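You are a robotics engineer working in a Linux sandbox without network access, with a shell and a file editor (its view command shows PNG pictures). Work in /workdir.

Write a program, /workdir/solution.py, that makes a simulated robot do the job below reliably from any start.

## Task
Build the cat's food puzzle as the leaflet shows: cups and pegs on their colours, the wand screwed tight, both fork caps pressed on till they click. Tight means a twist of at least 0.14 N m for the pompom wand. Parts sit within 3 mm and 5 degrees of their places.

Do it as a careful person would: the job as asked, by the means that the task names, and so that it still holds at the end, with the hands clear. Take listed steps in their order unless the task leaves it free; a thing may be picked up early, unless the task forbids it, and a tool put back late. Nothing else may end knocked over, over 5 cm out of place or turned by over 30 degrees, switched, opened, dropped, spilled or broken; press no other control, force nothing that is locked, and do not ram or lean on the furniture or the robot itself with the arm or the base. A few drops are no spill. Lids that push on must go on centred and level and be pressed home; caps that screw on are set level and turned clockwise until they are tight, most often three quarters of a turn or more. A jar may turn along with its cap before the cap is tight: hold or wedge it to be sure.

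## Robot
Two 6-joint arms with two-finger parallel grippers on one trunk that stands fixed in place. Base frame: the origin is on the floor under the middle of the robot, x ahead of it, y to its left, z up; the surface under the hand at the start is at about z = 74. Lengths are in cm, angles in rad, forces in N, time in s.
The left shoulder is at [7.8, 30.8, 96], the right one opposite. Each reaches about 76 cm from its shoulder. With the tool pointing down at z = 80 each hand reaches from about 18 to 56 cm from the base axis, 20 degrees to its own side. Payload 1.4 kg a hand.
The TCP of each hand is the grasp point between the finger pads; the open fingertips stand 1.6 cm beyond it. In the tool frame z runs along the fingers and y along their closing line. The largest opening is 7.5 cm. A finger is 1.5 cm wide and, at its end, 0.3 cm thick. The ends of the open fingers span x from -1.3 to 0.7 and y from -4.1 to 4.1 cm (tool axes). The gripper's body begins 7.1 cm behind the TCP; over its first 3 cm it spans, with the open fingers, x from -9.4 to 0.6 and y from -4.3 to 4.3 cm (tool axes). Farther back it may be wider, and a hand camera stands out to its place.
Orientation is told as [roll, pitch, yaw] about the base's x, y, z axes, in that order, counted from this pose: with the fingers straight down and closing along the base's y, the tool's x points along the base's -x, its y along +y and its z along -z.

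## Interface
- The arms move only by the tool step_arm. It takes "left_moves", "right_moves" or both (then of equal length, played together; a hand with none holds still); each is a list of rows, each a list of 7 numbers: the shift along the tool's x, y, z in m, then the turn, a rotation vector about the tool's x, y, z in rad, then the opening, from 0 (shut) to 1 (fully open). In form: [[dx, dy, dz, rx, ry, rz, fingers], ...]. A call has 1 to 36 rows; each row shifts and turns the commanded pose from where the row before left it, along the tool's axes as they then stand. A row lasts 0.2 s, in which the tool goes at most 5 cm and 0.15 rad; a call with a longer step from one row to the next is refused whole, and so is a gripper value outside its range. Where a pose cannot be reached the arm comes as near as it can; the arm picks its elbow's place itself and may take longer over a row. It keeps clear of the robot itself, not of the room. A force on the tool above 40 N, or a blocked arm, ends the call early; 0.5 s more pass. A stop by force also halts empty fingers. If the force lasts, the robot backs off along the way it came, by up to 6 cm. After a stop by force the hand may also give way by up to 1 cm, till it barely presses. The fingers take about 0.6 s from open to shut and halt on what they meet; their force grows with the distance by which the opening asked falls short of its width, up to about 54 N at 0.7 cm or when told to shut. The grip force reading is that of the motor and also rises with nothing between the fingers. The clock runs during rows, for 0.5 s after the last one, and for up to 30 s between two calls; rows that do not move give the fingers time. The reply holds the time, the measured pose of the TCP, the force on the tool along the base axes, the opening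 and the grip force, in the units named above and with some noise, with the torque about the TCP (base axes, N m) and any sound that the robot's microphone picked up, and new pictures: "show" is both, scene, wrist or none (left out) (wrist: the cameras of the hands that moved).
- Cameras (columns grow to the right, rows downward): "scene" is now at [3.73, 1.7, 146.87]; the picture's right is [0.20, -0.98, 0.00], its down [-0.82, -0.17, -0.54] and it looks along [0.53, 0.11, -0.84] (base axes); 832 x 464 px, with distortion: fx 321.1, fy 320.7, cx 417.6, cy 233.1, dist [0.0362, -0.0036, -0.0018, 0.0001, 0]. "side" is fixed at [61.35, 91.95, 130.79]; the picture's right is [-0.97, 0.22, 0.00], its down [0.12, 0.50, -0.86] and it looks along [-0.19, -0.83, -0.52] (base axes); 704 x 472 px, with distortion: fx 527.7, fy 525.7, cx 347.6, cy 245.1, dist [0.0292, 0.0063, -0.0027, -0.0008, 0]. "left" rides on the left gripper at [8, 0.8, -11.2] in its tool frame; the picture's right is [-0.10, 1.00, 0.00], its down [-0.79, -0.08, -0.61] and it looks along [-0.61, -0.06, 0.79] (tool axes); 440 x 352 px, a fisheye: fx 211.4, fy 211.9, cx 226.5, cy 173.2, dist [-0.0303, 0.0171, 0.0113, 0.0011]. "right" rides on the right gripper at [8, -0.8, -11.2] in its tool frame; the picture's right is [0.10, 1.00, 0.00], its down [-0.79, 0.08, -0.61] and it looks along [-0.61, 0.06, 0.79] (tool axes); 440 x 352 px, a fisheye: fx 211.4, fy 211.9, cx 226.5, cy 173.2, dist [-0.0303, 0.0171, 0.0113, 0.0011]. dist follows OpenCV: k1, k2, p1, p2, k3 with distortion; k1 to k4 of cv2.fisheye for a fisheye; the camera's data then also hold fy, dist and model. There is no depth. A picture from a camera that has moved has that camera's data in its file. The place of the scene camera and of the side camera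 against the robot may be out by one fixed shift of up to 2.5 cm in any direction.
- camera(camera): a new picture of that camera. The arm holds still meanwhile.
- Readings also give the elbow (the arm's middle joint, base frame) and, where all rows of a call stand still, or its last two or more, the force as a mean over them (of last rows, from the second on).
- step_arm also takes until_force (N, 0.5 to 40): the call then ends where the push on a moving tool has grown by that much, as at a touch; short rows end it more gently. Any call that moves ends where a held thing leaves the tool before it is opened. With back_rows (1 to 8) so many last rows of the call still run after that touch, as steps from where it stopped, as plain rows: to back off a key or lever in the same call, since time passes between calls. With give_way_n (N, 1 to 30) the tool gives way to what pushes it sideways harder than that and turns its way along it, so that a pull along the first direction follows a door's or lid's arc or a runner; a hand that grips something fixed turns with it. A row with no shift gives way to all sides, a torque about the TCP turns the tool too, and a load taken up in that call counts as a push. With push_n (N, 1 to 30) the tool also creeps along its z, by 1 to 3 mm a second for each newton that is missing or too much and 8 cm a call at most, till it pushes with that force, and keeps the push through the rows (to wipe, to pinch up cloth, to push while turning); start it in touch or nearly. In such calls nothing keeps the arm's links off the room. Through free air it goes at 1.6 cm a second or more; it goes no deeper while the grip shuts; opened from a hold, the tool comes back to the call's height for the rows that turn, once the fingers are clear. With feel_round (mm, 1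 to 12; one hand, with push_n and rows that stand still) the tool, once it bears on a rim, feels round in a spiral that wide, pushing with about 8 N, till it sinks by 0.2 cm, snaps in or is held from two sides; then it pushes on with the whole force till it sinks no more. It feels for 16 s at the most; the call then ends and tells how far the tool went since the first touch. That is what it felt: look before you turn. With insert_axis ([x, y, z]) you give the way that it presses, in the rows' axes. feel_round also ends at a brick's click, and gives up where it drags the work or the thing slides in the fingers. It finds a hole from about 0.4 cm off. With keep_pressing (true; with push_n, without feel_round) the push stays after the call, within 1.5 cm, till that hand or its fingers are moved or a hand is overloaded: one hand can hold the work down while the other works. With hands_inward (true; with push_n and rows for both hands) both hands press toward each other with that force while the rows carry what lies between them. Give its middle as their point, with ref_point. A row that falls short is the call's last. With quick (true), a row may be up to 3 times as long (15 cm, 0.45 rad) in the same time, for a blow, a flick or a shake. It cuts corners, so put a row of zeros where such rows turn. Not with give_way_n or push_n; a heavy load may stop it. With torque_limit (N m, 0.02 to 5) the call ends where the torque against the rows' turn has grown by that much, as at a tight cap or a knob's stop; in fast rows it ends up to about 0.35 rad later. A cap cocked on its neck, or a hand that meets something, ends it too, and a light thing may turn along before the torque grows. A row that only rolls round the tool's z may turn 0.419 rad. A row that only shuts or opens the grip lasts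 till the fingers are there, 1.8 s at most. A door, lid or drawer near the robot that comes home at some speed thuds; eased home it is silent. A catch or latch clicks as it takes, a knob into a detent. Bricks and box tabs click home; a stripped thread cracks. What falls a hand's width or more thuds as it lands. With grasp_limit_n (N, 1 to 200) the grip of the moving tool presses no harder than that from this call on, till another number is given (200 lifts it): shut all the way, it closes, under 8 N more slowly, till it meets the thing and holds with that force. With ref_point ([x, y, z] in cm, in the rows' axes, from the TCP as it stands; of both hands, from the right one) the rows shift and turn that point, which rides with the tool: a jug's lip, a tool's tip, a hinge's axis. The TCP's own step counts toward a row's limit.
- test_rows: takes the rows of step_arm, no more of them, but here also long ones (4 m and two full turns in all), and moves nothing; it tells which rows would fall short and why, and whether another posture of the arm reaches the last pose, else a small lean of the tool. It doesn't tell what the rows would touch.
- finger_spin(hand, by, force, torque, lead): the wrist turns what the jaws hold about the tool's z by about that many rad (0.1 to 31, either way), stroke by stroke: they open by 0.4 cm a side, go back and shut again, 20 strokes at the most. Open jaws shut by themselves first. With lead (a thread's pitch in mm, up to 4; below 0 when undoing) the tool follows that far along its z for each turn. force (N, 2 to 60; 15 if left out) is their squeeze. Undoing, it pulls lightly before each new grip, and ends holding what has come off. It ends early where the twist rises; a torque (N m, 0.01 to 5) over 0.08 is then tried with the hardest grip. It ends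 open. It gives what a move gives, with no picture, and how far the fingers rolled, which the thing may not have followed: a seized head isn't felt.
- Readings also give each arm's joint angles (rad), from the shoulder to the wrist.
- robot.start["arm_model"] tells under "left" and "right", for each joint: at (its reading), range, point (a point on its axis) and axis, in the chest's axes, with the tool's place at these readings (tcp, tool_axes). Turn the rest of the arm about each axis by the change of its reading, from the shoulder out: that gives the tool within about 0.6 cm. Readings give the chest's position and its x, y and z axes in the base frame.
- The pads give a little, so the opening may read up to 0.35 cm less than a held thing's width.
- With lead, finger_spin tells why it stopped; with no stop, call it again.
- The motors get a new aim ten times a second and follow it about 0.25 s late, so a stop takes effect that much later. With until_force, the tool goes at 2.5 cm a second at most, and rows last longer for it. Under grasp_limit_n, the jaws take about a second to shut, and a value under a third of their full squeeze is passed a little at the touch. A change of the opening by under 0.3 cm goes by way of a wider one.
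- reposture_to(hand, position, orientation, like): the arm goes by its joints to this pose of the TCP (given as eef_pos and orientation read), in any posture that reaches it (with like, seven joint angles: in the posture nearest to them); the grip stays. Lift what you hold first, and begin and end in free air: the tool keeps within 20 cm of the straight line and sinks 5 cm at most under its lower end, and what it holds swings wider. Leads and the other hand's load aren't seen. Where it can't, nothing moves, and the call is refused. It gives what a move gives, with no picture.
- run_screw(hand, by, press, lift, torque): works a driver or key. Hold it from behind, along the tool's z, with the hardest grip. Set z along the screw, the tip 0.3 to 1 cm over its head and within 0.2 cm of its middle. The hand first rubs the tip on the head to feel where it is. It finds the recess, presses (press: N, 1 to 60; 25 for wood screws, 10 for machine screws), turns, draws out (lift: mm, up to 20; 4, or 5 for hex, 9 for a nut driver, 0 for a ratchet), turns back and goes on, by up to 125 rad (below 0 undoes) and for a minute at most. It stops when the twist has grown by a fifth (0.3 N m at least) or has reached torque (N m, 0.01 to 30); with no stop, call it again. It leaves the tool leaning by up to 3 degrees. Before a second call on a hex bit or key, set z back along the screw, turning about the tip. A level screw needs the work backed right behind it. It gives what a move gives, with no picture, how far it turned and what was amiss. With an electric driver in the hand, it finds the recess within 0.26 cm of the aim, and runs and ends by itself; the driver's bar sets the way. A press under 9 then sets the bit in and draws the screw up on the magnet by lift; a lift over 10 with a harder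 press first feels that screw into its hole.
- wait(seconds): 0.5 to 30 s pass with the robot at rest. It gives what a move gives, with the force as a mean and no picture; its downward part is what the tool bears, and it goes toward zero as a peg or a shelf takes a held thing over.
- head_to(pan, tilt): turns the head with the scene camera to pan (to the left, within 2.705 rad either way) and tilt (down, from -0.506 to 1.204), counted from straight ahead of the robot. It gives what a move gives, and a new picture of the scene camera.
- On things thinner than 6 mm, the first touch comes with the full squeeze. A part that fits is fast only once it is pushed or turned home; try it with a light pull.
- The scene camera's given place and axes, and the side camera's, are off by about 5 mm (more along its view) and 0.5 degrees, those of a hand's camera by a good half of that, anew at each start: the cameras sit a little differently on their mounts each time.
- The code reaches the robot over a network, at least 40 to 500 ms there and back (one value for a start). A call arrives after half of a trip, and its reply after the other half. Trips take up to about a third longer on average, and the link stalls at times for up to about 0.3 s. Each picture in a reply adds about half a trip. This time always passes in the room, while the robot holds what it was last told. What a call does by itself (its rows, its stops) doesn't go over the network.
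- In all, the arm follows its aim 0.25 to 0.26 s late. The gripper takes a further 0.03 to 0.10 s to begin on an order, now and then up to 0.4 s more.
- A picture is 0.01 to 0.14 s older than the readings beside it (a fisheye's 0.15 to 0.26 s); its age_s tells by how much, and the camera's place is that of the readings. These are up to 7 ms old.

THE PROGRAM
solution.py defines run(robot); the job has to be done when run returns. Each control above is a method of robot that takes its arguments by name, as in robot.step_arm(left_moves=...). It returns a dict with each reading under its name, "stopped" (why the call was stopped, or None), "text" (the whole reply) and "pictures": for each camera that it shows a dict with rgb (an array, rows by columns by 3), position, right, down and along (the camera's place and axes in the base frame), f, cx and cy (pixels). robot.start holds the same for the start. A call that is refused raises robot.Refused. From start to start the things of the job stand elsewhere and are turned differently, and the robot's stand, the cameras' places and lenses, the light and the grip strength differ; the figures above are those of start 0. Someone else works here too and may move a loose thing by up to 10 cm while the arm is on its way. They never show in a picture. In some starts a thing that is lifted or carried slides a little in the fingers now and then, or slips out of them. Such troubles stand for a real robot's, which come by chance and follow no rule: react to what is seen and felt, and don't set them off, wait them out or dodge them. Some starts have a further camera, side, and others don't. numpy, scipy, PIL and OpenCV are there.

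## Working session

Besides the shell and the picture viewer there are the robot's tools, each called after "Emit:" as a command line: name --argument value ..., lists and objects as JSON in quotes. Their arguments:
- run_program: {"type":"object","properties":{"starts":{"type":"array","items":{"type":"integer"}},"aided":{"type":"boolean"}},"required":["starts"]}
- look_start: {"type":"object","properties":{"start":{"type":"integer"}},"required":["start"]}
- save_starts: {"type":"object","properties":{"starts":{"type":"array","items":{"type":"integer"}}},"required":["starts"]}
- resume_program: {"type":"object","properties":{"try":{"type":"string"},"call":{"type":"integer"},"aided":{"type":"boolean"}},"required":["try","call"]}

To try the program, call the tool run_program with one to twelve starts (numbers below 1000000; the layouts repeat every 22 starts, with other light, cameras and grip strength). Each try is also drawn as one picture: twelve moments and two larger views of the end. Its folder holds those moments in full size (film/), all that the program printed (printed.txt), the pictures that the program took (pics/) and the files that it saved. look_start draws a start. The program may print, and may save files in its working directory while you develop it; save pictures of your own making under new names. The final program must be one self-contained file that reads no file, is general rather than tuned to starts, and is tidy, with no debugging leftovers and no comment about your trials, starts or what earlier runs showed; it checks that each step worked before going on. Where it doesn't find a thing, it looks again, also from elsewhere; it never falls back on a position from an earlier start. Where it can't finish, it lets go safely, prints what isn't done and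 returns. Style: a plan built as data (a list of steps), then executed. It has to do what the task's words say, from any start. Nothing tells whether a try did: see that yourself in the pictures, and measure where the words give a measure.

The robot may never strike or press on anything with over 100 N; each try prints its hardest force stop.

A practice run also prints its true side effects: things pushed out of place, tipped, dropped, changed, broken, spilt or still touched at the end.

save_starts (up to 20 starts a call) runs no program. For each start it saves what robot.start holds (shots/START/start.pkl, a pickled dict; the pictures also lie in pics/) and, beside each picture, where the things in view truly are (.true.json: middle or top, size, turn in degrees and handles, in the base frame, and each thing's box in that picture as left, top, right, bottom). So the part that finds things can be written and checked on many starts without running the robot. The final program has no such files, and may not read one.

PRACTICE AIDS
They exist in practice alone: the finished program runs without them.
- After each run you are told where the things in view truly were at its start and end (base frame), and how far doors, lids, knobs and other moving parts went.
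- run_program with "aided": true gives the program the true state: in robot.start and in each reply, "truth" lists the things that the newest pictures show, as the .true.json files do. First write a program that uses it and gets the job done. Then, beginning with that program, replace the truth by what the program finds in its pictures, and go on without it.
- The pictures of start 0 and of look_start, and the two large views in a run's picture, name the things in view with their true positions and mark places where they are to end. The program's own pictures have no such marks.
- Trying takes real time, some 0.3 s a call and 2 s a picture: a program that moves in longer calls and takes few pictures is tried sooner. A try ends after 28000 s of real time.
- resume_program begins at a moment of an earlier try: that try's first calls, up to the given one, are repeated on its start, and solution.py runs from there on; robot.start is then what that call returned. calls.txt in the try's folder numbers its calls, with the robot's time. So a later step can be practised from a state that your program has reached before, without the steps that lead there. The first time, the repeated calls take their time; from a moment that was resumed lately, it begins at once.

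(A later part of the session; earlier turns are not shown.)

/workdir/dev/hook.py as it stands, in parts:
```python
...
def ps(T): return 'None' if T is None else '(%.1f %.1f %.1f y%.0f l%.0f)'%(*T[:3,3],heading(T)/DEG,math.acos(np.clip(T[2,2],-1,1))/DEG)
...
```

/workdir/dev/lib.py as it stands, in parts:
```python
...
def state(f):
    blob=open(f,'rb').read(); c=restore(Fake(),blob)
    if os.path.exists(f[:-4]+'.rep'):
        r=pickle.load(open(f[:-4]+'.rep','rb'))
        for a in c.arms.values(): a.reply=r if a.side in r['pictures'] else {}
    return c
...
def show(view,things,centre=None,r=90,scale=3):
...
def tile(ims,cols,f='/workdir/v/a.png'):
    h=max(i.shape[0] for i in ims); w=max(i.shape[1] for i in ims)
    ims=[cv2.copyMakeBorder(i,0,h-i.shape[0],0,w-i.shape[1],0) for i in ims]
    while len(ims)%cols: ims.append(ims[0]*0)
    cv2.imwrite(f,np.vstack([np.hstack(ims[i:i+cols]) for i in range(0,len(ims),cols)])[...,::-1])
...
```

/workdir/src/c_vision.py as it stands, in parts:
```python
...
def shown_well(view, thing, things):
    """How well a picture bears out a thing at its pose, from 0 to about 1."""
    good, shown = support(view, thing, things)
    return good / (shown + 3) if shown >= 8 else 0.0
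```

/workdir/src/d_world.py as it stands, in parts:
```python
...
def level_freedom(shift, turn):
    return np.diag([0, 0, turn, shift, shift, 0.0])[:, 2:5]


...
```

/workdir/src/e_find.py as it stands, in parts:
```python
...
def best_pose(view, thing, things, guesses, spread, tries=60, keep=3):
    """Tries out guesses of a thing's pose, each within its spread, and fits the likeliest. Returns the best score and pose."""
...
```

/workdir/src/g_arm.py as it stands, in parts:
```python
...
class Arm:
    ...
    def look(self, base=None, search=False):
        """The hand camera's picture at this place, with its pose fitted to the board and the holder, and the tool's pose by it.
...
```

```bash
cd /workdir; cat src/i_skills.py src/j_main.py
```

```text
# ----------------------------------------------------------------------------- taking and putting


def headroom(part, tool):
    """How far the hand must rise from a grasp for the fingertips to be well above the part."""
    return max(2.0, apply(part.T, part.shape.corners)[:, 2].max() - tool[2, 3] + 1.7) + 1.0


def spot(world, view, part):
    """Finds a part anew in a picture from just above it."""
    was = part.T
    if part.carrier is not None:
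        spread = level_freedom(0.05, 0.001 if part.kind in ROUND else 0.005)
    else:
        spread = level_freedom(0.7, 0.001 if part.kind in ROUND and upright(was) else 0.12)
    score, T = best_pose(view, part, view.things, [was], spread, 300)
    if score < (0.35 if part.carrier is None else 0.15):
        score, T = find_on_table(view, part, view.things, True, was[:3, 3], 13)
        if score < SURE:
            world.lose(part, was)
            raise Trouble(f"the {part.kind} is not where it was")
        part.put(T)
        raise Changed(f"the {part.kind} lies elsewhere")
    part.put(T, part.carrier)
    moved = between(was, T)
    if norm(moved[3:]) > 1.0 or norm(moved[:3]) > 12 * DEG:
        raise Changed(f"the {part.kind} lies a little otherwise")


def gripped(tool, T, across):
    """The pose that a part takes as the fingers shut on it: its direction across comes into their line, its middle between them."""
    tcp, closing, d = tool[:3, 3], tool[:3, 1], T[:3, :3] @ across
    pivot = tcp - d * ((tcp - T[:3, 3]) @ d)
    return shifted(turned(T, aligning(d, closing), pivot), closing * ((tcp - pivot) @ closing))


def reach_down(arm, T):
    """Lowers the open fingers round something."""
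    arm.settle(raised(T, arm.where()[2, 3] - T[2, 3]), 0.15)
    if arm.move(nudged(arm.target(), between(arm.where(), T)), pace=0.6, until_force=11):
        arm.rise(3)
        raise Trouble("the fingers met something on their way down")
    arm.settle(T, 0.12)


def pick(cell, part, leg):
    arm, grasp = cell.arms[leg.side], leg.grasp
    G = leg.turn @ grasp.G
    cell.park(but=arm)
    arm.travel(raised(part.T @ G, headroom(part, part.T @ G)), opening=grasp.width + grasp.play, look=True)
    views = [arm.look(part.carrier, search=True)]
    spot(cell.world, views[0], part)
    cell.shunned.append((arm.side, grasp))
    reach_down(arm, part.T @ G)
    views.append(arm.look())
    loose = 1.0 if part.carrier is None else 0.25
    fit(views, part, views[1].things, np.diag([0, 0, 0.002 if part.kind in ROUND and upright(part.T) else 0.03, 0.25, 0.25, 0.12])[:, 2:] * loose)
    part.put(part.T, part.carrier)
    arm.settle(part.T @ G, 0.2)
    tool = arm.where()
    arm.move(opening=0, still=1, grasp_limit_n=SQUEEZE.get(part.kind, FULL_SQUEEZE))
    if not max(0.3, grasp.width - 0.85) < arm.width < grasp.width + 0.5:
        arm.move(opening=grasp.width + grasp.play, still=2)
        arm.rise(headroom(part, tool))
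        cell.world.lose(part, part.T)
        raise Trouble(f"the fingers did not shut on the {part.kind}")
    tool = arm.where()
    arm.held = part
    arm.grip = arm.taken = inv(tool) @ gripped(tool, part.T @ leg.turn, grasp.across) @ inv(leg.turn)
    part.put(arm.load())
    if arm.rise(3.2, pace=0.7):
        raise Trouble(f"the {part.kind} did not come free")
    cell.shunned.pop()


def hover(arm, seat, turn):
    """Brings the held part to where it enters its seat, by sight. The grip is measured higher up, clear of the seat's edges."""
    planned = arm.grip
    arm.travel(raised(seat.entry(turn), 3.0) @ inv(planned), look=True)
    if arm.look_at_load(arm.look(seat.carrier, search=True)):
        arm.taken = arm.grip
    slide = between(planned, arm.grip)
    if norm(slide[3:]) > 1.5 or norm(slide[:3]) > 8 * DEG:
        raise Changed(f"the {arm.held.kind} slid in the fingers")
    arm.settle(seat.entry(turn), 0.15)
    if seat.carrier is not None:
        arm.look(seat.carrier)
        arm.settle(seat.entry(turn), 0.06)


def off_seat(arm, seat, turn):
    """By a new picture: how high over its seat the held part is, how far aside, and by what angle it leans."""
    arm.look_at_load(arm.look(seat.carrier))
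    miss = between(seat.T @ turn, arm.load())
    return miss[5], norm(miss[3:5]), norm(miss[:2])


def let_go(world, arm, seat, turn):
    """Opens the fingers, withdraws them and looks whether the part has stayed."""
    part = arm.held
    arm.ease()
    arm.move(opening=arm.width + LET_GO + 0.1, still=2)
    T = seat.T @ turn
    if seat.carrier is None:
        T = shifted(T, (arm.load() - T)[:3, 3] * (1, 1, 0))
    arm.held = None
    part.put(T, seat.carrier)
    arm.rise(headroom(part, arm.where()), look=True)
    view = arm.look(seat.carrier)
    if not still_there(view, part):
        world.lose(part, T)
        raise Trouble(f"the {part.kind} did not stay in its place")


def still_there(view, part):
    """Whether a picture shows a part in its place. One of wood hardly shows against the board."""
    if len(outline(view, part, view.things).points) < 15:
        return True
    spread = np.diag([0.02, 0.02, 0.02, 0.1, 0.1, 0.1])
    return best_pose(view, part, view.things, [part.T], spread, 200)[0] > (0.08 if part.colour == "fork" else 0.2)


def set_down(arm, seat, turn):
    """Puts the held part on the table."""
    hover(arm, seat, turn)
    arm.bear_down(0.45)


def press_in(arm, seat, turn, proud=0.0):
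    """Sinks the held part into its seat and presses it home, or to proud above that. If it catches on the rim, feels for the way in."""
    kind = arm.held.kind
    for attempt in range(4):
        hover(arm, seat, turn)
        if attempt and kind not in ("wand", "drum"):
            arm.move(still=3, feel_round=2.5 + attempt, push_n=10, insert_axis=(-arm.aim[2, :3]).tolist())
        else:
            arm.bear_down(0.5 if kind in ("wand", "drum") else 0.8, seat.T @ turn)
        high, aside, lean = off_seat(arm, seat, turn)
        if -0.5 < high - proud < 0.25 and aside < 0.6 and lean < 7 * DEG:
            return
        arm.ease()
        arm.rise(seat.depth + 1.5, pace=0.6)
    raise Trouble(f"the {kind} does not go into its place")


# ----------------------------------------------------------------------------- the wand

TIGHT = 0.2
POMPOM = 11.5
NUT_RESTS = 0.3
WAND_WAY = (at(0, 0, 1.1), at(0, 0, 0, -25 * DEG), at(0, 0, 0, 25 * DEG))


def strokes(arm, foot, tools):
    """The longest clockwise swing round the wand that the arm has room for, given poses of the tool on the pompom."""
    things = [t for t in arm.obstacles() if t.kind != "wand"]
    swings = []
    for tool in tools:
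        ends = []
        for sense in (1, -1):
            way = [turned(tool, sense * a * DEG * UP, foot) for a in range(0, 71, 5)]
            ends.append(list(itertools.takewhile(lambda T: arm.room(T) > 1.0 and clearance(arm.balls(T), things) > 1.0, way)))
        swings.append(ends[0][:0:-1] + [tool] + ends[1][1:])
    return max(swings, key=len)


def screw_on(arm, seat, turn):
    """Sets the wand's nut on the stud and turns it stroke by stroke until the twist is high enough."""
    press_in(arm, seat, turn, NUT_RESTS)
    wand, foot, tool = arm.held, seat.T[:3, 3], arm.where()
    arm.ease()
    tool = shifted(tool, (foot - apply(arm.load(), (0, 0, POMPOM))) * (1, 1, 0))
    stroke = strokes(arm, foot, [tool])
    stroke = stroke[next(i for i, T in enumerate(stroke) if T is tool):]
    yaw = math.atan2(*(foot - arm_base(arm.side))[1::-1])
    full = strokes(arm, foot, [pose(tool_axes(yaw, t * DEG), foot + (POMPOM + 0.25) * UP) for t in (20, 30, 10, 38, 45, 52)])
    idle = []
    for _ in range(60):
        stopped = arm.move(*stroke, still=2, torque_limit=TIGHT)
        twist = arm.torque[2] - (np.median(idle) if idle else 0.0)
        if not stopped and twist < 0.1:
            idle.append(arm.torque[2])
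        elif tighten(arm, foot, arm.torque[2] - twist):
            arm.grip = arm.taken = inv(arm.where()) @ seat.T @ turn
            return
        arm.ease()
        arm.move(opening=4.4, still=1)
        arm.held = None
        wand.put(seat.T @ turn, seat.carrier)
        nearest = min(range(len(full)), key=lambda i: norm(between(arm.target(), full[i])[:3]))
        stroke = full
        if arm.move(*full[nearest::-1]):
            raise Trouble("the hand was stopped at the wand")
        arm.settle(full[0], 0.15)
        arm.move(opening=0, still=1, grasp_limit_n=SQUEEZE["wand"])
        if arm.width < 2.0:
            arm.move(opening=4.4, still=1)
            arm.rise(4)
            arm.world.lose(wand, wand.T)
            raise Trouble("the wand did not stay on its stud")
        arm.held = wand
        arm.grip = arm.taken = inv(arm.where()) @ wand.T
    raise Trouble("the wand does not get tight")


def tighten(arm, foot, idle):
    """Turns on by small steps, at last with the hardest grip. Returns whether the twist stayed high."""
    twists = []
    for k in range(16):
        arm.move(turned(arm.target(), -2 * DEG * UP, foot), still=3, grasp_limit_n=SQUEEZE["wand"] if k < 8 else FULL_SQUEEZE)
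        twists.append(arm.torque[2] - idle)
        if k >= 1 and (min(twists[-2:]) > TIGHT or twists[-1] > 1.5 * TIGHT):
            return True
        if k >= 5 and max(twists[-3:]) < 0.07:
            break
    return False


# ----------------------------------------------------------------------------- the caps

CAP_SINKS = 0.55
POCKET_CORNER, FORK_CORNER = np.array([0.56, 1.87, 0]), np.array([0.5, 1.8, CAP_SINKS])


def hook(corner, out, high):
    """A cap's pose against its seat when it dips one corner of its pocket, so far outside the fork's corner and above it."""
    R = ry(corner[0] * 12 * DEG) @ rx(-corner[1] * 6 * DEG)
    return pose(R, (FORK_CORNER + (out, out, high)) * (*corner, 1) - R @ (POCKET_CORNER * (*corner, 1)))


def cap_ways(outward):
    return [(hook((outward, end), 0.4, 0.25), hook((outward, end), 0.15, -0.25)) for end in (-1, 1)]


def clip_on(arm, seat, turn):
    """Hooks a corner of the cap's pocket over the fork, draws it snug, levels the cap and presses it on until it clicks."""
    corner = np.sign(seat.via[0][:2, 3])
    for _ in range(4):
        hover(arm, seat, turn)
        arm.heard, axes, free = "", seat.T[:3, :3], arm.lag()
        arm.bear_down(0.45)
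        for _ in range(8):
            lag = (arm.lag() - free) @ axes
            pull = -corner * (0.35, 0.3) * (-corner * lag[:2] < (0.7, 0.5))
            if not pull.any():
                break
            arm.shift(axes @ np.r_[pull, np.clip(-0.3 - lag[2], -0.25, 0.25)])
        aim = arm.target() @ arm.grip
        aim = turned(aim, between(seat.entry(turn), seat.T @ turn)[:3], apply(aim @ inv(turn), POCKET_CORNER * (*corner, 1)))
        arm.move(raised(aim, -0.15) @ inv(arm.grip), pace=1.0)
        arm.shift(np.r_[(seat.T - aim)[:2, 3] + free[:2], -0.15])
        for _ in range(7):
            if arm.force[2] > (12 if arm.heard else 19):
                break
            arm.shift(np.r_[np.clip(0.7 * (seat.T - arm.load())[:2, 3], -0.3, 0.3), -0.3], still=2)
        high, aside, lean = off_seat(arm, seat, turn)
        if "snap" in arm.heard or "click" in arm.heard:
            return
        if abs(high) < 0.15 and aside < 0.5 and lean < 5 * DEG:
            return
        arm.ease()
        arm.rise(2.5, pace=0.6)
    raise Trouble("the cap does not click on")


# ----------------------------------------------------------------------------- the board


def drag_board(cell, side, pinch, way):
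    """Pinches the board's wall at a cup well and draws the board along a way."""
    world, arm = cell.world, cell.arms[side]
    cell.park(but=arm)
    arm.travel(raised(world.board.T @ pinch, 3.5), opening=3.6, look=True)
    arm.look(world.board, search=True)
    reach_down(arm, world.board.T @ pinch)
    arm.move(opening=0, still=1, grasp_limit_n=FULL_SQUEEZE)
    tools, done = [T @ pinch for T in way], 0
    for _ in range(16):
        here = arm.where()[:3, 3]
        done = min(range(len(tools)), key=lambda i: norm(tools[i][:3, 3] - here))
        left = tools[-1][:3, 3] - here
        if norm(left[:2]) < 0.5 or norm(arm.lag()) > 9 or not 1.3 < arm.width < 2.4:
            break
        step = left * min(1.0, 2.0 / norm(left))
        if arm.move(pose(tools[min(done + 2, len(tools) - 1)][:3, :3], arm.target()[:3, 3] + step), pace=0.6):
            break
    arm.ease()
    arm.move(opening=3.6, still=2)
    world.loosen(world.board, 0.7, 0.08, shifted(way[done], (arm.where() - tools[done])[:3, 3] * (1, 1, 0)))
    arm.rise(5)
    cell.close_view(world.board.middle, world.board)


# ----------------------------------------------------------------------------- the plan


@dataclass(eq=False)
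class Place:
    """Where a part belongs on the board, how deep it goes in there, and the ways it may come in."""
    kind: str
    local: np.ndarray
    depth: float
    ways: tuple = ((),)
    colour: str = None

    def seats(self, board):
        return [Seat(self.local, board, self.depth, via=way) for way in self.ways]

    def takes(self, part):
        return part.kind == self.kind and self.colour in (None, part.colour)


@dataclass
class Step:
    """One step of the leaflet, with the skill that fastens its parts and the steps that it builds on."""
    name: str
    fasten: object
    places: list
    needs: tuple = ()


SUNK = BOARD_TOP - 1.2
PLAN = [
    Step("wand", screw_on, [Place("wand", at(*STUD, BOARD_TOP), 0.7, [WAND_WAY])]),
    Step("forks", press_in, [Place("fork", at(*p, SUNK), 1.2) for p in FORK_SLOTS[::-1]]),
    Step("drum", press_in, [Place("drum", at(*np.mean(FORK_SLOTS, 0), SUNK + 5.95), 1.9)], ("forks",)),
    Step("caps", clip_on, [Place("cap", at(*p, SUNK + 7.4 - CAP_SINKS), CAP_SINKS, cap_ways(outward))
                           for p, outward in zip(FORK_SLOTS, (-1, 1))], ("drum",)),
    Step("pegs", press_in, [Place(kind, at(*p, BOARD_TOP - 1.1), 1.1)
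                            for kind, colour in (("short peg", "green"), ("tall peg", "orange")) for p in PEG_HOLES[colour]]),
    Step("fences", press_in, [Place("fence", at(*p, SUNK), 1.2) for p in FENCE_SLOTS]),
    Step("cups", press_in, [Place("cup", at(*p, SUNK), 1.2, colour=colour) for colour, p in CUP_WELLS.items()]),
    Step("lids", press_in, [Place("lid", at(*p, SUNK + 2.3), 0.7) for p in CUP_WELLS.values()], ("cups",)),
]


def open_places(world, step):
    return [place for place in step.places if all(part.fitted is not place for part in world.parts)]


def bring_board_near(cell):
    """Draws the empty board to where the arms can work on it, if it doesn't lie there."""
    world = cell.world
    jobs = [(place.kind, place.seats(world.board)) for step in PLAN for place in step.places
            if place.kind in ("wand", "fork", "drum", "cap", "fence")]
    for _ in range(3):
        drag = best_drag(world, jobs)
        if drag is None:
            break
        try:
            drag_board(cell, *drag)
        except Trouble as trouble:
            recover(cell, trouble)


def cramped_first(world, places):
    """The places in the order to fill them: first those that would be hard to get at once the others are filled."""
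    def cramp(place):
        others = [Thing(p.kind, SHAPES[p.kind], "wood", world.board.T @ p.local) for p in places if p is not place]
        grasps, things = GRASPS[place.kind], [t for t in world.things() if t.carrier is not None or t not in world.parts] + others
        return min(Choice(world, side, place.kind, seat, grasps, things).best([g.cost for g in grasps])[0]
                   for side in SIDE for seat in place.seats(world.board))

    return sorted(places, key=lambda place: -max(2.0, cramp(place))) if len(places) > 1 else places


def next_carry(cell, places):
    """Chooses a place, a part for it and the first leg of its way there."""
    world, options = cell.world, [(np.inf, None, None, None)]
    for place in cramped_first(world, places):
        pairs = [(part, seat) for part in world.parts if place.takes(part) and not part.fitted and part.T is not None
                 for seat in place.seats(world.board)]
        for carries in ((1,), (1, 2, 3)):
            for part, seat in pairs:
                cost, legs = route(world, part, seat, cell.shunned, carries)
                if legs:
                    options.append((cost, place, part, legs[0]))
            if min(cost for cost, *_ in options) < (3.0 if len(carries) == 1 else 9.0):
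                return min(options, key=lambda entry: entry[0])[1:]
    return min(options, key=lambda entry: entry[0])[1:]


def destination(world, arm, wishes):
    """The seat, and the part's turn in it, for the part as it sits in the fingers: from the first list of seats that has a fit one."""
    part, grasp = arm.held, Grasp(inv(arm.grip), arm.width, LET_GO)
    for seats in wishes:
        options = [(np.inf, None, None)]
        for seat in seats():
            choice = Choice(world, arm.side, part.kind, seat, [grasp], world.things(without=[part]))
            cost, _, s = choice.best()
            options.append((cost + seat.cost, seat, inv(seat.T) @ choice.variants[s]))
        cost, seat, turn = min(options, key=lambda entry: entry[0])
        if np.isfinite(cost):
            return seat, turn
    raise Trouble(f"there is nowhere to put the {part.kind}")


def put_away(world, arm, wishes=()):
    seat, turn = destination(world, arm, [*wishes, lambda: resting_places(world, arm.held)])
    (set_down if seat.carrier is None else press_in)(arm, seat, turn)
    let_go(world, arm, seat, turn)


def recover(cell, trouble, wanted=()):
    """Draws the hands back and takes stock."""
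    print("trouble:", trouble)
    if not isinstance(trouble, Changed):
        try:
            for arm in cell.arms.values():
                if clearance(arm.balls(arm.tool()), arm.obstacles()) < 1.0:
                    arm.rise(4)
            cell.review(wanted)
        except Trouble as more:
            print("trouble:", more)


def empty_hands(cell):
    """Puts down whatever a hand still holds."""
    for attempt in range(4):
        arm = cell.loaded_arm()
        try:
            if arm is not None:
                put_away(cell.world, arm, [lambda: [seat for seat in resting_places(cell.world, arm.held) if attempt < 2 or not seat.depth]])
        except Trouble as trouble:
            recover(cell, trouble)


def carry_out(cell, step):
    """Brings the step's parts to their places, one carry after the other."""
    world, place, leg, mishaps = cell.world, None, None, 0
    empty_hands(cell)
    for _ in range(12 * len(step.places)):
        arm, places = cell.loaded_arm(), open_places(world, step)
        if not places or mishaps > 5 or arm is not None and leg is None:
            break
        try:
            if arm is None:
                place, part, leg = next_carry(cell, places)
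                if leg is None:
                    mishaps += 2
                    raise Trouble(f"no way to get at a part for the {step.name}")
                pick(cell, part, leg)
            elif leg.seat.local is not place.local:
                put_away(world, arm, [lambda: [leg.seat]])
            else:
                part = arm.held
                seat, turn = destination(world, arm, [lambda: place.seats(world.board), lambda: resting_places(world, part)])
                if seat.local is not place.local:
                    leg.seat = seat
                    continue
                step.fasten(arm, seat, turn)
                let_go(world, arm, seat, turn)
                part.fitted, mishaps, cell.shunned = place, 0, []
        except Trouble as trouble:
            mishaps += 1
            recover(cell, trouble, {place.kind for place in places})
    empty_hands(cell)


def build(cell):
    for step in PLAN:
        if not any(open_places(cell.world, other) for other in PLAN if other.name in step.needs):
            carry_out(cell, step)


def run(robot):
    cell = Cell(robot)
    try:
        cell.survey()
        bring_board_near(cell)
        build(cell)
        cell.park()
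    except (Trouble, robot.Refused) as trouble:
        print("giving up:", trouble)
    missing = [step.name for step in PLAN if open_places(cell.world, step)]
    print("not done: " + ", ".join(missing) if missing else "the puzzle is built")
```

```bash
cd /workdir; cat dev/traces.py dev/lib.py dev/stats.py lg dev/ed.py dev/pic.py; python3 dev/stats.py 25
```

```text
def _nc(cell,*a): dump(cell,'st'); ST['c0']=time.process_time()
trace('next_carry',_nc,lambda r,cell,*a:'none' if r[2] is None else '%s %s at %s %s %s -> %s (%.0fs cpu; total cpu %.0f wall %.0f)'%(r[1].colour,r[1].kind,ps(r[1].T),r[2].side,gname(r[2].grasp),sname(r[2].seat),time.process_time()-ST['c0'],time.process_time()-ST['cpu'],time.time()-ST['wall']))
trace('carry_out',lambda c,s:'======== '+s.name)
trace('bring_board_near',lambda c:dump(c,'st'))
trace('best_drag',None,lambda r,w,j:'stay' if r is None else '%s %s'%(r[0],tw(between(r[2][0],r[2][-1]))))
trace('drag_board',None,lambda r,c,s,p,way:'miss '+tw(between(way[-1],c.world.board.T)))
trace('recover',lambda c,t,*a:'!!!! %s: %s'%(type(t).__name__,t))
trace('find_base',None,lambda r,v,b,p:'%s %.2f %s'%(b.kind,r[0],ps(r[1])))
trace('find_on_table',None,lambda r,v,p,*a,**k:'%s %s %.2f %s'%(p.colour,p.kind,r[0],ps(r[1])))
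def _fm(r,c,v,w): overlay(v,c.world.things(),None,'head',0,2); return '\n'+layout(c.world)
trace('find_missing',None,_fm,Cell)
trace('search',lambda c,p,e:p.kind,lambda r,c,p,e:ps(p.T),Cell)
def _look(v,a,base=None,search=False):
    dump(ST['cell'],'lk'); pickle.dump({k:x for k,x in a.reply.items() if k!='text'},open('lk/%04d.rep'%ST['n'],'wb'))
    return 'good %d bias %s'%(v.good,tw(a.bias))
trace('look',None,_look,Arm)
def _lal(r,a,v): overlay(v,[a.held]+a.world.bases,a.held.middle,'load_'+a.held.kind,90); return ('SLID ' if r else '')+'%.0f/%d moved %s'%(*support(v,a.held,v.things),tw(between(v.tool@ST['grip'],v.tool@a.grip)))
trace('look_at_load',lambda a,v:ST.update(grip=a.grip),_lal,Arm)
def _sp0(w,v,p): ST['was']=p.T; ST['sv']=v
def _sp(r,w,v,p): overlay(v,[p],p.middle,'spot_'+p.kind); return '%.2f moved %s'%(shown_well(v,p,v.things),tw(between(ST['was'],p.T)))
trace('spot',_sp0,_sp)
trace('pick',lambda c,p,l:p.kind,lambda r,c,p,l:status(c.arms[l.side],'picked'))
trace('reach_down',None,lambda r,a,T:'miss %s'%tw(between(T,a.where())))
trace('hover',None,lambda r,a,s,t:'miss %s'%tw(between(s.entry(t),a.load())))
trace('bear_down',None,lambda r,a,*x:status(a,'bore'),Arm)
trace('off_seat',None,lambda r,*a:'high %.1f aside %.1f lean %.1f'%(r[0]*10,r[1]*10,r[2]/DEG))
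def _st(r,v,p): overlay(v,[p],p.middle,'left_'+p.kind); return '%s %.2f n%d'%(r,shown_well(v,p,v.things),len(outline(v,p,v.things).points))
trace('still_there',None,_st)
trace('tighten',lambda a,f,i:'idle %.2f'%i,lambda r,*a:r)
for _n in('press_in','clip_on','screw_on','set_down','let_go'): trace(_n,lambda *a,**k:'')
def _mv(r,a,*p,**k):
    if VERBOSE or 'torque_limit' in k or 'feel_round' in k or k.get('opening')==0 or a.held is not None and a.held.kind in('cap','wand') and (k.get('still') or k.get('pace')==0.3): status(a,'mv %s'%(tw(between(a.world.board.T,a.load()))[-22:] if a.held is not None and a.held.kind=='cap' else ''))
VERBOSE=False
trace('move',None,_mv,Arm)
_run=run
def run(robot):
    robot=Spy(robot); made=[]
    if BLOB:
        cell=restore(robot,base64.b64decode(BLOB)); G_['Cell'].__new__=lambda *a:cell; Cell.__init__=lambda *a:None; Cell.survey=lambda s:None
        if any(p.fitted for p in cell.world.parts): G_['bring_board_near']=lambda c:None
    init=Cell.__init__
    def spy_init(s,r): init(s,r); made.append(s); ST['cell']=s
    Cell.__init__=spy_init
    if ONLY: 
        co=carry_out; G_['carry_out']=lambda c,s:co(c,s) if s.name in ONLY else None
    try: _run(robot)
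    except Exception: say(traceback.format_exc()); print(traceback.format_exc()[-600:])
    say('END cpu %.0f wall %.0f\n'%(time.process_time()-ST['cpu'],time.time()-ST['wall'])+layout(made[0].world)); dump(made[0],'st')
import os,sys; os.environ["OMP_NUM_THREADS"]=os.environ["OPENBLAS_NUM_THREADS"]="1"; sys.path.insert(0,"/workdir")
import glob,json
exec(''.join(open(f).read() for f in sorted(glob.glob('/workdir/src/[a-j]_*.py'))))
exec(open('/workdir/dev/hook.py').read())
def say(*a): print(*a)
class Fake:
    start=None; Refused=KeyError
def state(f):
    blob=open(f,'rb').read(); c=restore(Fake(),blob)
    if os.path.exists(f[:-4]+'.rep'):
        r=pickle.load(open(f[:-4]+'.rep','rb'))
        for a in c.arms.values(): a.reply=r if a.side in r['pictures'] else {}
    return c
def picture(f):
    j=json.load(open(f[:-4]+'.json')); j['rgb']=cv2.imread(f)[...,::-1].copy(); return View(j)
def show(view,things,centre=None,r=90,scale=3):
    im=cv2.resize(view.rgb,None,fx=scale,fy=scale,interpolation=cv2.INTER_CUBIC)
    for t in things:
        l=match(view,outline(view,t,getattr(view,'things',things)),2)
        if not len(l.points): continue
        for p,o in zip(view.project(apply(t.T,l.points)),l.agreeing(view)): cv2.circle(im,(int(round(((p[0]+.5)*scale-.5)*8)),int(round(((p[1]+.5)*scale-.5)*8))),8,(0,255,0) if o else (255,0,255),-1,cv2.LINE_AA,3)
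    if centre is not None:
        im=cv2.copyMakeBorder(im,1500,1500,1500,1500,0); x,y=(np.clip(view.project(centre),0,view.size)*scale+1500).astype(int); im=im[y-r*scale:y+r*scale,x-r*scale:x+r*scale]
    return im[::-1,::-1].copy() if view.fisheye else im
def tile(ims,cols,f='/workdir/v/a.png'):
    h=max(i.shape[0] for i in ims); w=max(i.shape[1] for i in ims)
    ims=[cv2.copyMakeBorder(i,0,h-i.shape[0],0,w-i.shape[1],0) for i in ims]
    while len(ims)%cols: ims.append(ims[0]*0)
    cv2.imwrite(f,np.vstack([np.hstack(ims[i:i+cols]) for i in range(0,len(ims),cols)])[...,::-1])
def fake_reply(a,f,width=None):
    j=json.load(open(f[:-4]+'.json')); j['rgb']=cv2.imread(f)[...,::-1].copy(); a.reply={'pictures':{a.side:j}}
    a.told=View(j).given@inv(a.camera); a.q=joints(a.side,a.told)[0]
    if width: a.width=width
import sys,re,glob
for d in sorted(glob.glob('/workdir/runs/0%s_start*'%sys.argv[1]),key=lambda d:int(d.split('start')[1])):
    out=[]; 
    for l in open(d+'/say.txt'):
        m=re.search(r'^ *(\d+) +(\d+)s .*= next_carry (\w+) ([\w ]+) at .* (left|right) g\d+ (t\d+) w[\d.]+ -> (\w+)',l)
        if m: out.append('\n  %s %ss %s %s%s>%s'%(m[1],m[2],m[4],m[5][0],m[6][1:],m[7][0]) if len(sys.argv)>2 else ' | %s %s %s%s%s'%(m[1],m[4].replace('short ','s').replace('tall ','t'),m[5][0],m[6][1:],'' if m[7]=='board' else '>'+m[7][0].upper()))
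        m=re.search(r'off_seat high (\S+) aside (\S+)',l)
        if m: out.append(' %s%.0f/%.0f'%('f' if feel else '',float(m[1]),float(m[2])))
        if 'first touch' in l: feel=True
        if '= hover' in l: feel=False
        if 'heard: snap' in l: out.append(' SNAP')
        if 'thud' in l: out.append(' THUD')
        if 'out of reach' in l and out[-1:]!=[' R']: out.append(' R')
        m=re.search(r'!!!! (\w+): the (.*)',l)
        if m: out.append(' !'+''.join(w[0] for w in m[2].split()))
    print(d.split('_')[-1],''.join(out),'\n')
#!/bin/sh
# lg run start from to [grep -v pattern]
awk -v a=$3 -v b=$4 '$1+0>=a && $1+0<=b && $2~/s$/' /workdir/runs/0$1_start$2/say.txt | grep -v 'stops so far' | grep -Ev "${5:-zzzz}" | sed -E 's/ +[0-9]+s +/ /; s/  +/ /g; s/\[ /[/g; s/, / /g' | cut -c1-${W:-170}
def sub(p,a,b,n=1):
    p=next(__import__('glob').iglob('/workdir/src/%s_*.py'%p)) if len(p)==1 else p
    s=open(p).read(); assert s.count(a)>=1,(p,a); assert n==0 or s.count(a)==n,(p,a,s.count(a)); open(p,'w').write(s.replace(a,b))
def span(p,a,b,new):
    p=next(__import__('glob').iglob('/workdir/src/%s_*.py'%p)) if len(p)==1 else p
    s=open(p).read(); i=s.index(a); j=len(s) if b is None else s.index(b,i+1); open(p,'w').write(s[:i]+new+s[j:])
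# pic.py out cols scale run:start:call[:cam] ...   picture taken at or before that call
import sys,glob,json,os,pickle,numpy as np
sys.path.insert(0,'/workdir/dev'); from mont import mont
def find(run,s,n,k=0):
    d=f'/workdir/runs/0{run}_start{s}'; L=[f for f in sorted(glob.glob(d+'/lk/*.rep')) if int(f[-8:-4])<=n]
    r=pickle.load(open(L[-1],'rb')); side,p=next(iter(r['pictures'].items()))
    P=sorted(glob.glob(d+'/pics/*.png'),key=lambda f:int(os.path.basename(f).split('_')[0]))
    i=[j for j,f in enumerate(P) if side in f[-10:] and np.allclose(json.load(open(f[:-4]+'.json'))['position'],p['position'],atol=1e-3)][0]
    return P[i+(int(L[-1][-8:-4])<n)+k]
if __name__=='__main__':
    fs=[find(*[a if i<2 else int(a) for i,a in enumerate(x.split(':'))]) for x in sys.argv[4:]]; print([os.path.basename(f) for f in fs]); mont(fs,'/workdir/v/'+sys.argv[1]+'.png',int(sys.argv[2]),float(sys.argv[3]))
start0  | 36 wand r37 7/0 4/1 !wdnsois R | 170 fork r50 !fsitf 5/4 f6/8 f4/9 f4/9 !fdngiip R 54/65 R 66/67 R 92/52 R !binwiw R 58/69 R 65/70 R 94/55 R !binwiw R 57/65 R 69/70 R 86/57 R !binwiw R 57/67 R 68/70 R 91/58 R !binwiw !fsitf -3/4 | 342 tpeg r44 4/0 f-0/2 | 375 tpeg r44 -0/2 | 394 tpeg r37 -0/1 | 418 fence r20 -0/0 | 436 fence r10 0/0 | 454 fence r10 13/1 f12/2 f0/2 | 491 cup l30 10/2 f-0/1 | 522 cup l0 -1/1 | 547 cup l0 -1/1 | 566 lid l0 -2/0 | 584 lid l0 -2/1 | 601 lid l10 -0/0 

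start1  | 39 wand r37 4/1 !wdnsois | 193 fork r44 -3/1 | 216 fork r60 12/4 f-3/4 | 246 drum l33 -1/2 | 278 cap l15 -3/5 -3/6 -3/5 -3/6 !cdnco -3/6 -3/5 -3/6 -3/6 !cdnco -3/5 -3/6 -3/6 -3/6 !cdnco -3/7 -3/6 -3/6 -3/6 !cdnco -3/6 -3/6 -3/5 -3/6 !cdnco -3/6 -3/6 -3/6 -3/5 !cdnco | 1021 speg r30 -3/1 | 1044 speg r30 -2/1 | 1066 tpeg r44 -0/2 | 1088 tpeg r37 -0/2 | 1109 tpeg r37 0/1 | 1132 fence r10 -0/0 | 1153 fence r10 14/2 f1/0 | 1181 fence r10 1/1 | 1203 cup l0 !cinwiw | 1209 cup l0 -2/0 | 1231 cup l10 15/5 f11/2 f12/2 f1/2 | 1281 cup l0 14/2 f31/16 !csitf 13/2 f1/3 | 1333 lid l0 -2/0 | 1355 lid l10 -1/1 | 1377 lid l20 6/4 f-1/0 

start3  | 22 wand r44 4/1 !wdnsois | 141 fork r0>T R !finwiw | 168 fork r0>T | 181 fork l37 !binwiw 13/18 f14/19 f13/20 f14/14 !fdngiip 20/22 f12/19 f12/17 f12/17 !fdngiip 19/18 f12/17 f13/17 f12/18 !fdngiip 21/19 f12/17 f12/21 f12/17 !fdngiip 11/13 f12/10 !fsitf 21/22 f12/18 f12/16 f12/19 !fdngiip | 463 speg r105>T | 479 speg l52 8/4 f3/4 f3/5 !binwiw 11/4 f-2/1 f-4/3 | 558 tpeg l44 -3/2 | 584 speg r45>H !splalo | 586 tpeg l55 -2/2 | 609 tpeg l60 -1/2 | 637 fence l60 !binwiw !binwiw !fsitf 

start5  !binwiw | 41 wand l55 4/2 | 177 fork l44 -2/1 | 198 fork l44 7/0 f-2/1 | 228 drum l41 !dlalo | 230 drum l41 -2/2 | 252 cap l0 -4/4 SNAP -4/2 | 305 cap l30 SNAP -3/2 | 341 speg r55 0/3 | 369 speg l45>T !spinwiw | 378 speg l37 -2/1 | 400 tpeg l30 -2/2 | 418 tpeg l37 -0/2 | 436 tpeg l44 -1/2 | 459 fence l44 -1/2 | 477 fence l20 -0/0 | 498 fence r30 -0/0 | 517 cup l0 0/1 | 537 cup l0 -1/2 | 558 cup l0 2/3 | 579 lid l10 -3/1 | 598 lid l20 -0/2 | 618 lid l55 !linwiw | 622 lid l55 !linwiw | 626 lid l55 !linwiw | 630 lid l55 !linwiw | 634 lid l55 !linwiw | 638 lid l55 !linwiw 

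start6  | 25 wand r60 7/3 4/2 !wdnsois R | 144 fork r50 14/5 f-0/3 | 168 fork r10>H -0/0 | 192 fork l55 11/4 f-2/10 f-2/15 !fsitf -1/1 | 251 drum l15 -1/1 | 277 cap l37 SNAP -2/3 | 311 cap l10 SNAP -5/1 | 339 speg l20 -0/1 | 355 tpeg r30 -1/2 | 377 tpeg r30 -0/1 | 398 tpeg r30 1/0 | 425 fence l30 1/0 | 443 fence r50 13/0 f4/0 f5/0 f0/1 | 488 fence r44 13/1 f10/18 f10/16 f9/16 !fdngiip R 60/185 R f80/196 R 38/197 R !fsitf R 74/170 R f81/206 R 55/212 R 54/201 !fdngiip R !fsitf R 107/154 R f114/87 f107/66 f100/46 !fdngiip R 132/187 THUD R !fsootf | 644 cup l37 11/7 f-0/0 | 671 cup l0 -1/1 | 698 cup l0 -1/0 | 723 lid l20 -3/1 | 740 lid l37 -2/1 | 758 lid l55 !linwiw | 763 lid l55 !linwiw | 768 lid l55 !linwiw | 773 lid l55 !linwiw | 778 lid l55 !linwiw | 783 lid l55 !linwiw 

start8  | 23 wand r30 5/1 !wdngt R 56/117 R 67/117 R 81/117 R 95/116 R !wdngiip 2/1 !wdnsois R | 520 fork r20 -1/2 | 540 fork r37 -2/1 | 559 drum l33 -2/5 | 586 cap r44 SNAP -3/4 | 625 cap l50 -3/5 -3/5 -3/4 -3/4 !cdnco R 38/93 R 77/80 R 57/60 R 60/60 R !cdnco R -7/96 R 94/79 R !binwiw R 70/95 R 71/68 R 89/46 R !binwiw R 70/87 R 86/75 R 77/70 R 78/69 !cdnco R 61/104 R 71/83 R 68/76 R 63/65 R !cdnco | 1177 speg r0 !splalo | 1179 speg r0 8/1 f-0/0 | 1205 speg r50 -1/8 !binwiw -2/5 | 1259 tpeg r20 -1/1 | 1287 tpeg r20 -0/0 | 1309 tpeg r30 -0/2 | 1329 fence r0 -0/1 | 1349 fence r0 -0/1 | 1368 fence r0 -0/1 | 1385 cup l44 -2/3 | 1408 cup l30 14/3 f13/5 f14/3 f13/2 !cdngiip 13/2 f10/6 f15/5 f12/4 !cdngiip 13/1 f12/3 f12/2 f11/2 !cdngiip 13/2 f11/2 f12/1 f12/1 !cdngiip 12/3 f12/4 f12/1 f13/2 !cdngiip 12/2 f12/1 f12/3 f12/0 !cdngiip 

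start9  | 41 wand r20 5/0 | 114 fork r10 -1/0 | 135 fork r37 -1/1 | 156 drum l30 -4/1 | 183 cap l50 SNAP -4/5 | 212 cap l15>T !cle | 214 cap l20 -3/7 -3/7 SNAP -3/4 | 292 speg r37 !binwiw 13/12 f13/8 f1/1 | 335 speg r90>T | 350 speg r60 !binwiw 13/7 !binwiw 13/7 !binwiw 12/9 !binwiw 13/7 !binwiw 13/6 !binwiw 13/6 !binwiw 12/5 !binwiw | 518 fence r10 -0/0 | 535 fence r10 0/0 | 552 fence r0 1/1 | 576 cup l15 -2/0 | 597 cup l0 -2/1 | 619 cup l0 12/1 f-1/2 | 648 lid l20 -1/1 | 671 lid l20 -2/2 | 689 lid l55 !linwiw | 693 lid l55 !linwiw | 697 lid l55 !linwiw | 701 lid l55 !linwiw | 705 lid l55 !linwiw | 709 lid l55 !linwiw 

start12  | 54 wand r50 4/1 !wdnsois R | 159 fork l60 12/3 f12/5 !binwiw 12/2 f12/6 !binwiw 11/0 !binwiw !binwiw !binwiw 12/1 !binwiw !binwiw -2/3 | 365 speg r50 10/1 f-2/1 | 396 speg r60 !sple | 399 speg r44 -1/3 | 422 tpeg l44 10/1 f-1/3 | 456 tpeg r55 -1/2 | 479 tpeg r50 -2/2 | 501 fence r37 12/8 !fsitf 7/2 f11/2 f8/2 f5/5 !fdngiip THUD !fsootf R | 581 fence r37 4/1 f18/9 f6/2 f6/2 !fdngiip R 52/39 R 62/44 R 58/44 R 56/49 !fdngiip THUD | 665 fence r37 -0/0 | 699 cup l0 7/1 f8/2 !csitf -2/0 | 743 cup l0 53/8 f70/6 f78/8 f72/6 !cdngiip R 57/1 R f53/4 R f15/15 R f78/9 !cdngiip R 57/2 R 58/2 R 57/2 R 59/2 !cdngiip R 58/2 R 57/2 R f56/0 R 57/2 !cdngiip R 58/0 R 58/2 R f23/5 R 57/1 !cdngiip R 60/1 R 57/3 R 57/2 R f40/16 !cdngiip R THUD !cdnsiip 
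```

```bash
cd /workdir; ./lg 25 5 618 626; python3 dev/pic.py a 3 1.0 25:5:619 25:6:759 25:9:690 25:5:620 25:6:760 25:9:691
```

```text
 618 = look good 207 bias [-0.1 0.0 0.0]d [0.1 -0.6 -0.2]mm
 618 = still_there True 0.63 n47
 618 = next_carry white lid at (67.6 58.4 74.0 y-15 l0) left g9 t55 w1.4 -> board(-0.2 -6.6 3.5 y0 l0) (0s cpu; total cpu 183 wall 1925)
 618 pick lid
 619 = look good 0 bias [-0.0 -0.0 0.0]d [0.0 0.0 -0.0]mm
 619 = find_on_table white lid 0.11 (69.7 63.0 74.0 y9 l0)
 619 recover !!!! Trouble: the lid is not where it was
 621 = find_on_table white lid 0.58 (67.1 58.7 74.0 y6 l0)
 621 search lid
 622 = look good 0 bias [-0.0 0.0 0.0]d [0.0 0.0 0.0]mm
 622 = find_on_table white lid 0.54 (66.6 58.8 74.0 y-7 l0)
 622 = search (66.6 58.8 74.0 y-7 l0)
 622 = find_missing 
 622 = next_carry white lid at (66.6 58.8 74.0 y-7 l0) left g9 t55 w1.4 -> board(-0.2 -6.6 3.5 y0 l0) (0s cpu; total cpu 187 wall 1944)
 622 pick lid
 623 = look good 0 bias [-0.0 -0.0 -0.0]d [0.0 0.0 0.0]mm
 623 = find_on_table white lid 0.15 (70.3 57.2 74.0 y-11 l0)
 623 recover !!!! Trouble: the lid is not where it was
 625 = find_on_table white lid 0.56 (67.1 58.8 74.0 y-9 l0)
 625 search lid
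 626 = look good 0 bias [-0.0 0.0 0.0]d [0.0 0.0 0.0]mm
 626 = find_on_table white lid 0.51 (66.7 58.9 74.0 y-3 l0)
 626 = search (66.7 58.9 74.0 y-3 l0)
 626 = find_missing 
 626 = next_carry white lid at (66.7 58.9 74.0 y-3 l0) left g9 t55 w1.4 -> board(-0.2 -6.6 3.5 y0 l0) (0s cpu; total cpu 191 wall 1965)
 626 pick lid
['672_left.png', '822_left.png', '741_left.png', '674_scene.png', '824_scene.png', '743_scene.png']
```

View /workdir/v/a.png

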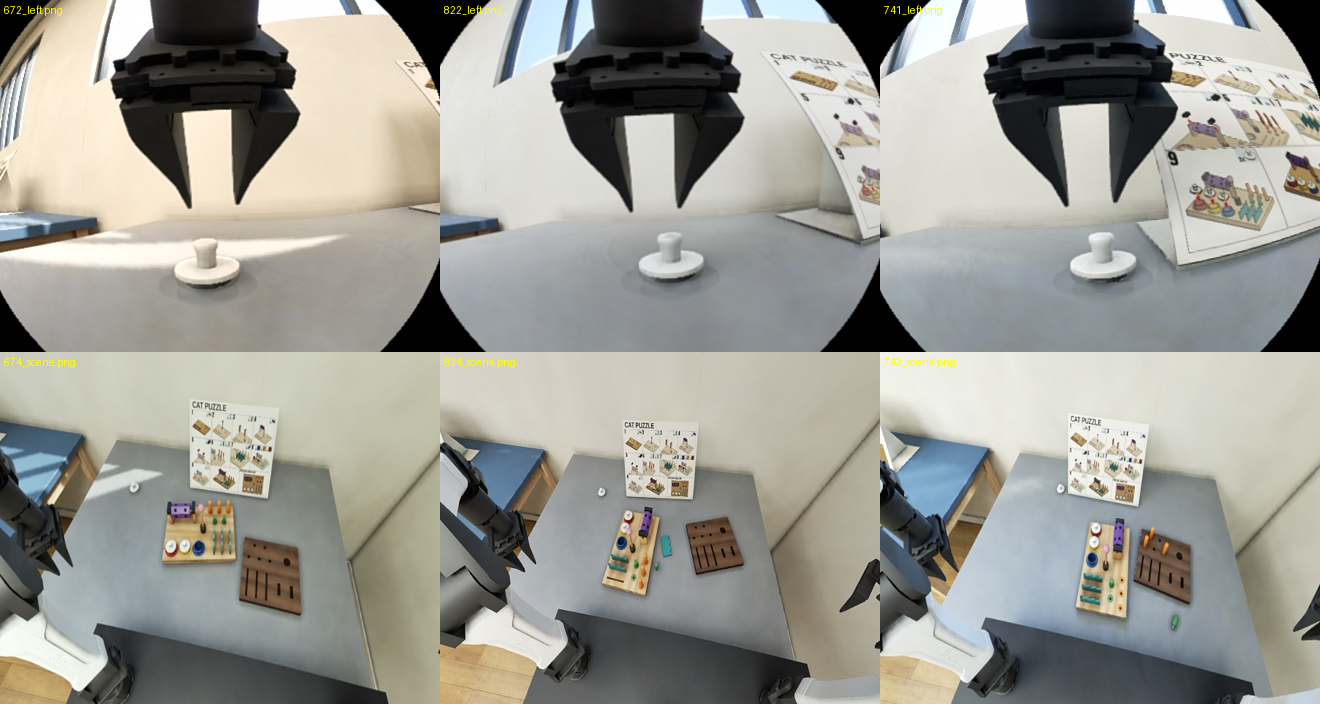

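```bash
cd /workdir; cat > /tmp/t.py <<'E'
exec(open('/workdir/dev/lib.py').read())
ims=[]
for s,n in ((5,619),(6,759),(9,690)):
    c=state(f'runs/025_start{s}/lk/{n:04d}.pkl'); a=c.arms['left']; v=a.look()
    lid=max([p for p in c.world.parts if p.kind=='lid' and not p.fitted],key=lambda p:p.T[0,3])
    print(ps(lid.T),ps(v.T),v.eye, shown_well(v,lid,v.things))
    ims.append(show(v,[lid],lid.middle,70))
    for sp in (level_freedom(0.7,0.001), np.diag([0,0,0,0.7,0.7,0.4])[:,3:]):
        sc,T=best_pose(v,lid,v.things,[lid.T],sp,300); print(sc,ps(T))
    lid.T=T; ims.append(show(v,[lid],lid.middle,70))
tile(ims,2)
E
python3 /tmp/t.py; grep -i lid runs/025_start5/*.txt | grep -v say.txt | head; ls runs/025_start5
```

```text
(67.6 58.4 74.0 y-15 l0) (54.3 53.0 80.0 y111 l88) [54.31 53.03 80.03] 0.12374436658072215
0.3099089132961062 (66.9 58.8 74.0 y-15 l0)
0.3885646223751384 (68.2 59.3 73.2 y-15 l0)
(69.7 50.9 74.0 y-5 l0) (55.9 48.0 80.0 y102 l87) [55.85 48.01 79.98] 0.043270819350817905
0.2961354366629507 (69.9 50.2 74.0 y-5 l0)
0.5090466510756635 (70.6 50.4 73.6 y-5 l0)
(74.8 34.1 74.0 y-8 l0) (60.7 34.0 79.8 y90 l87) [60.72 34.02 79.81] 0.14080070616429066
0.3019704940554544 (74.9 33.7 74.0 y-8 l0)
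0.5222003878774861 (76.2 33.7 73.3 y-8 l0)
runs/025_start5/printed.txt:trouble: the lid is not where it was
runs/025_start5/printed.txt:trouble: the lid is not where it was
runs/025_start5/printed.txt:trouble: the lid is not where it was
runs/025_start5/printed.txt:trouble: the lid is not where it was
runs/025_start5/printed.txt:trouble: the lid is not where it was
runs/025_start5/printed.txt:trouble: the lid is not where it was
runs/025_start5/printed.txt:not done: lids
calls.txt
film
film.png
lk
o
pics
printed.txt
say.txt
solution.py
st
```

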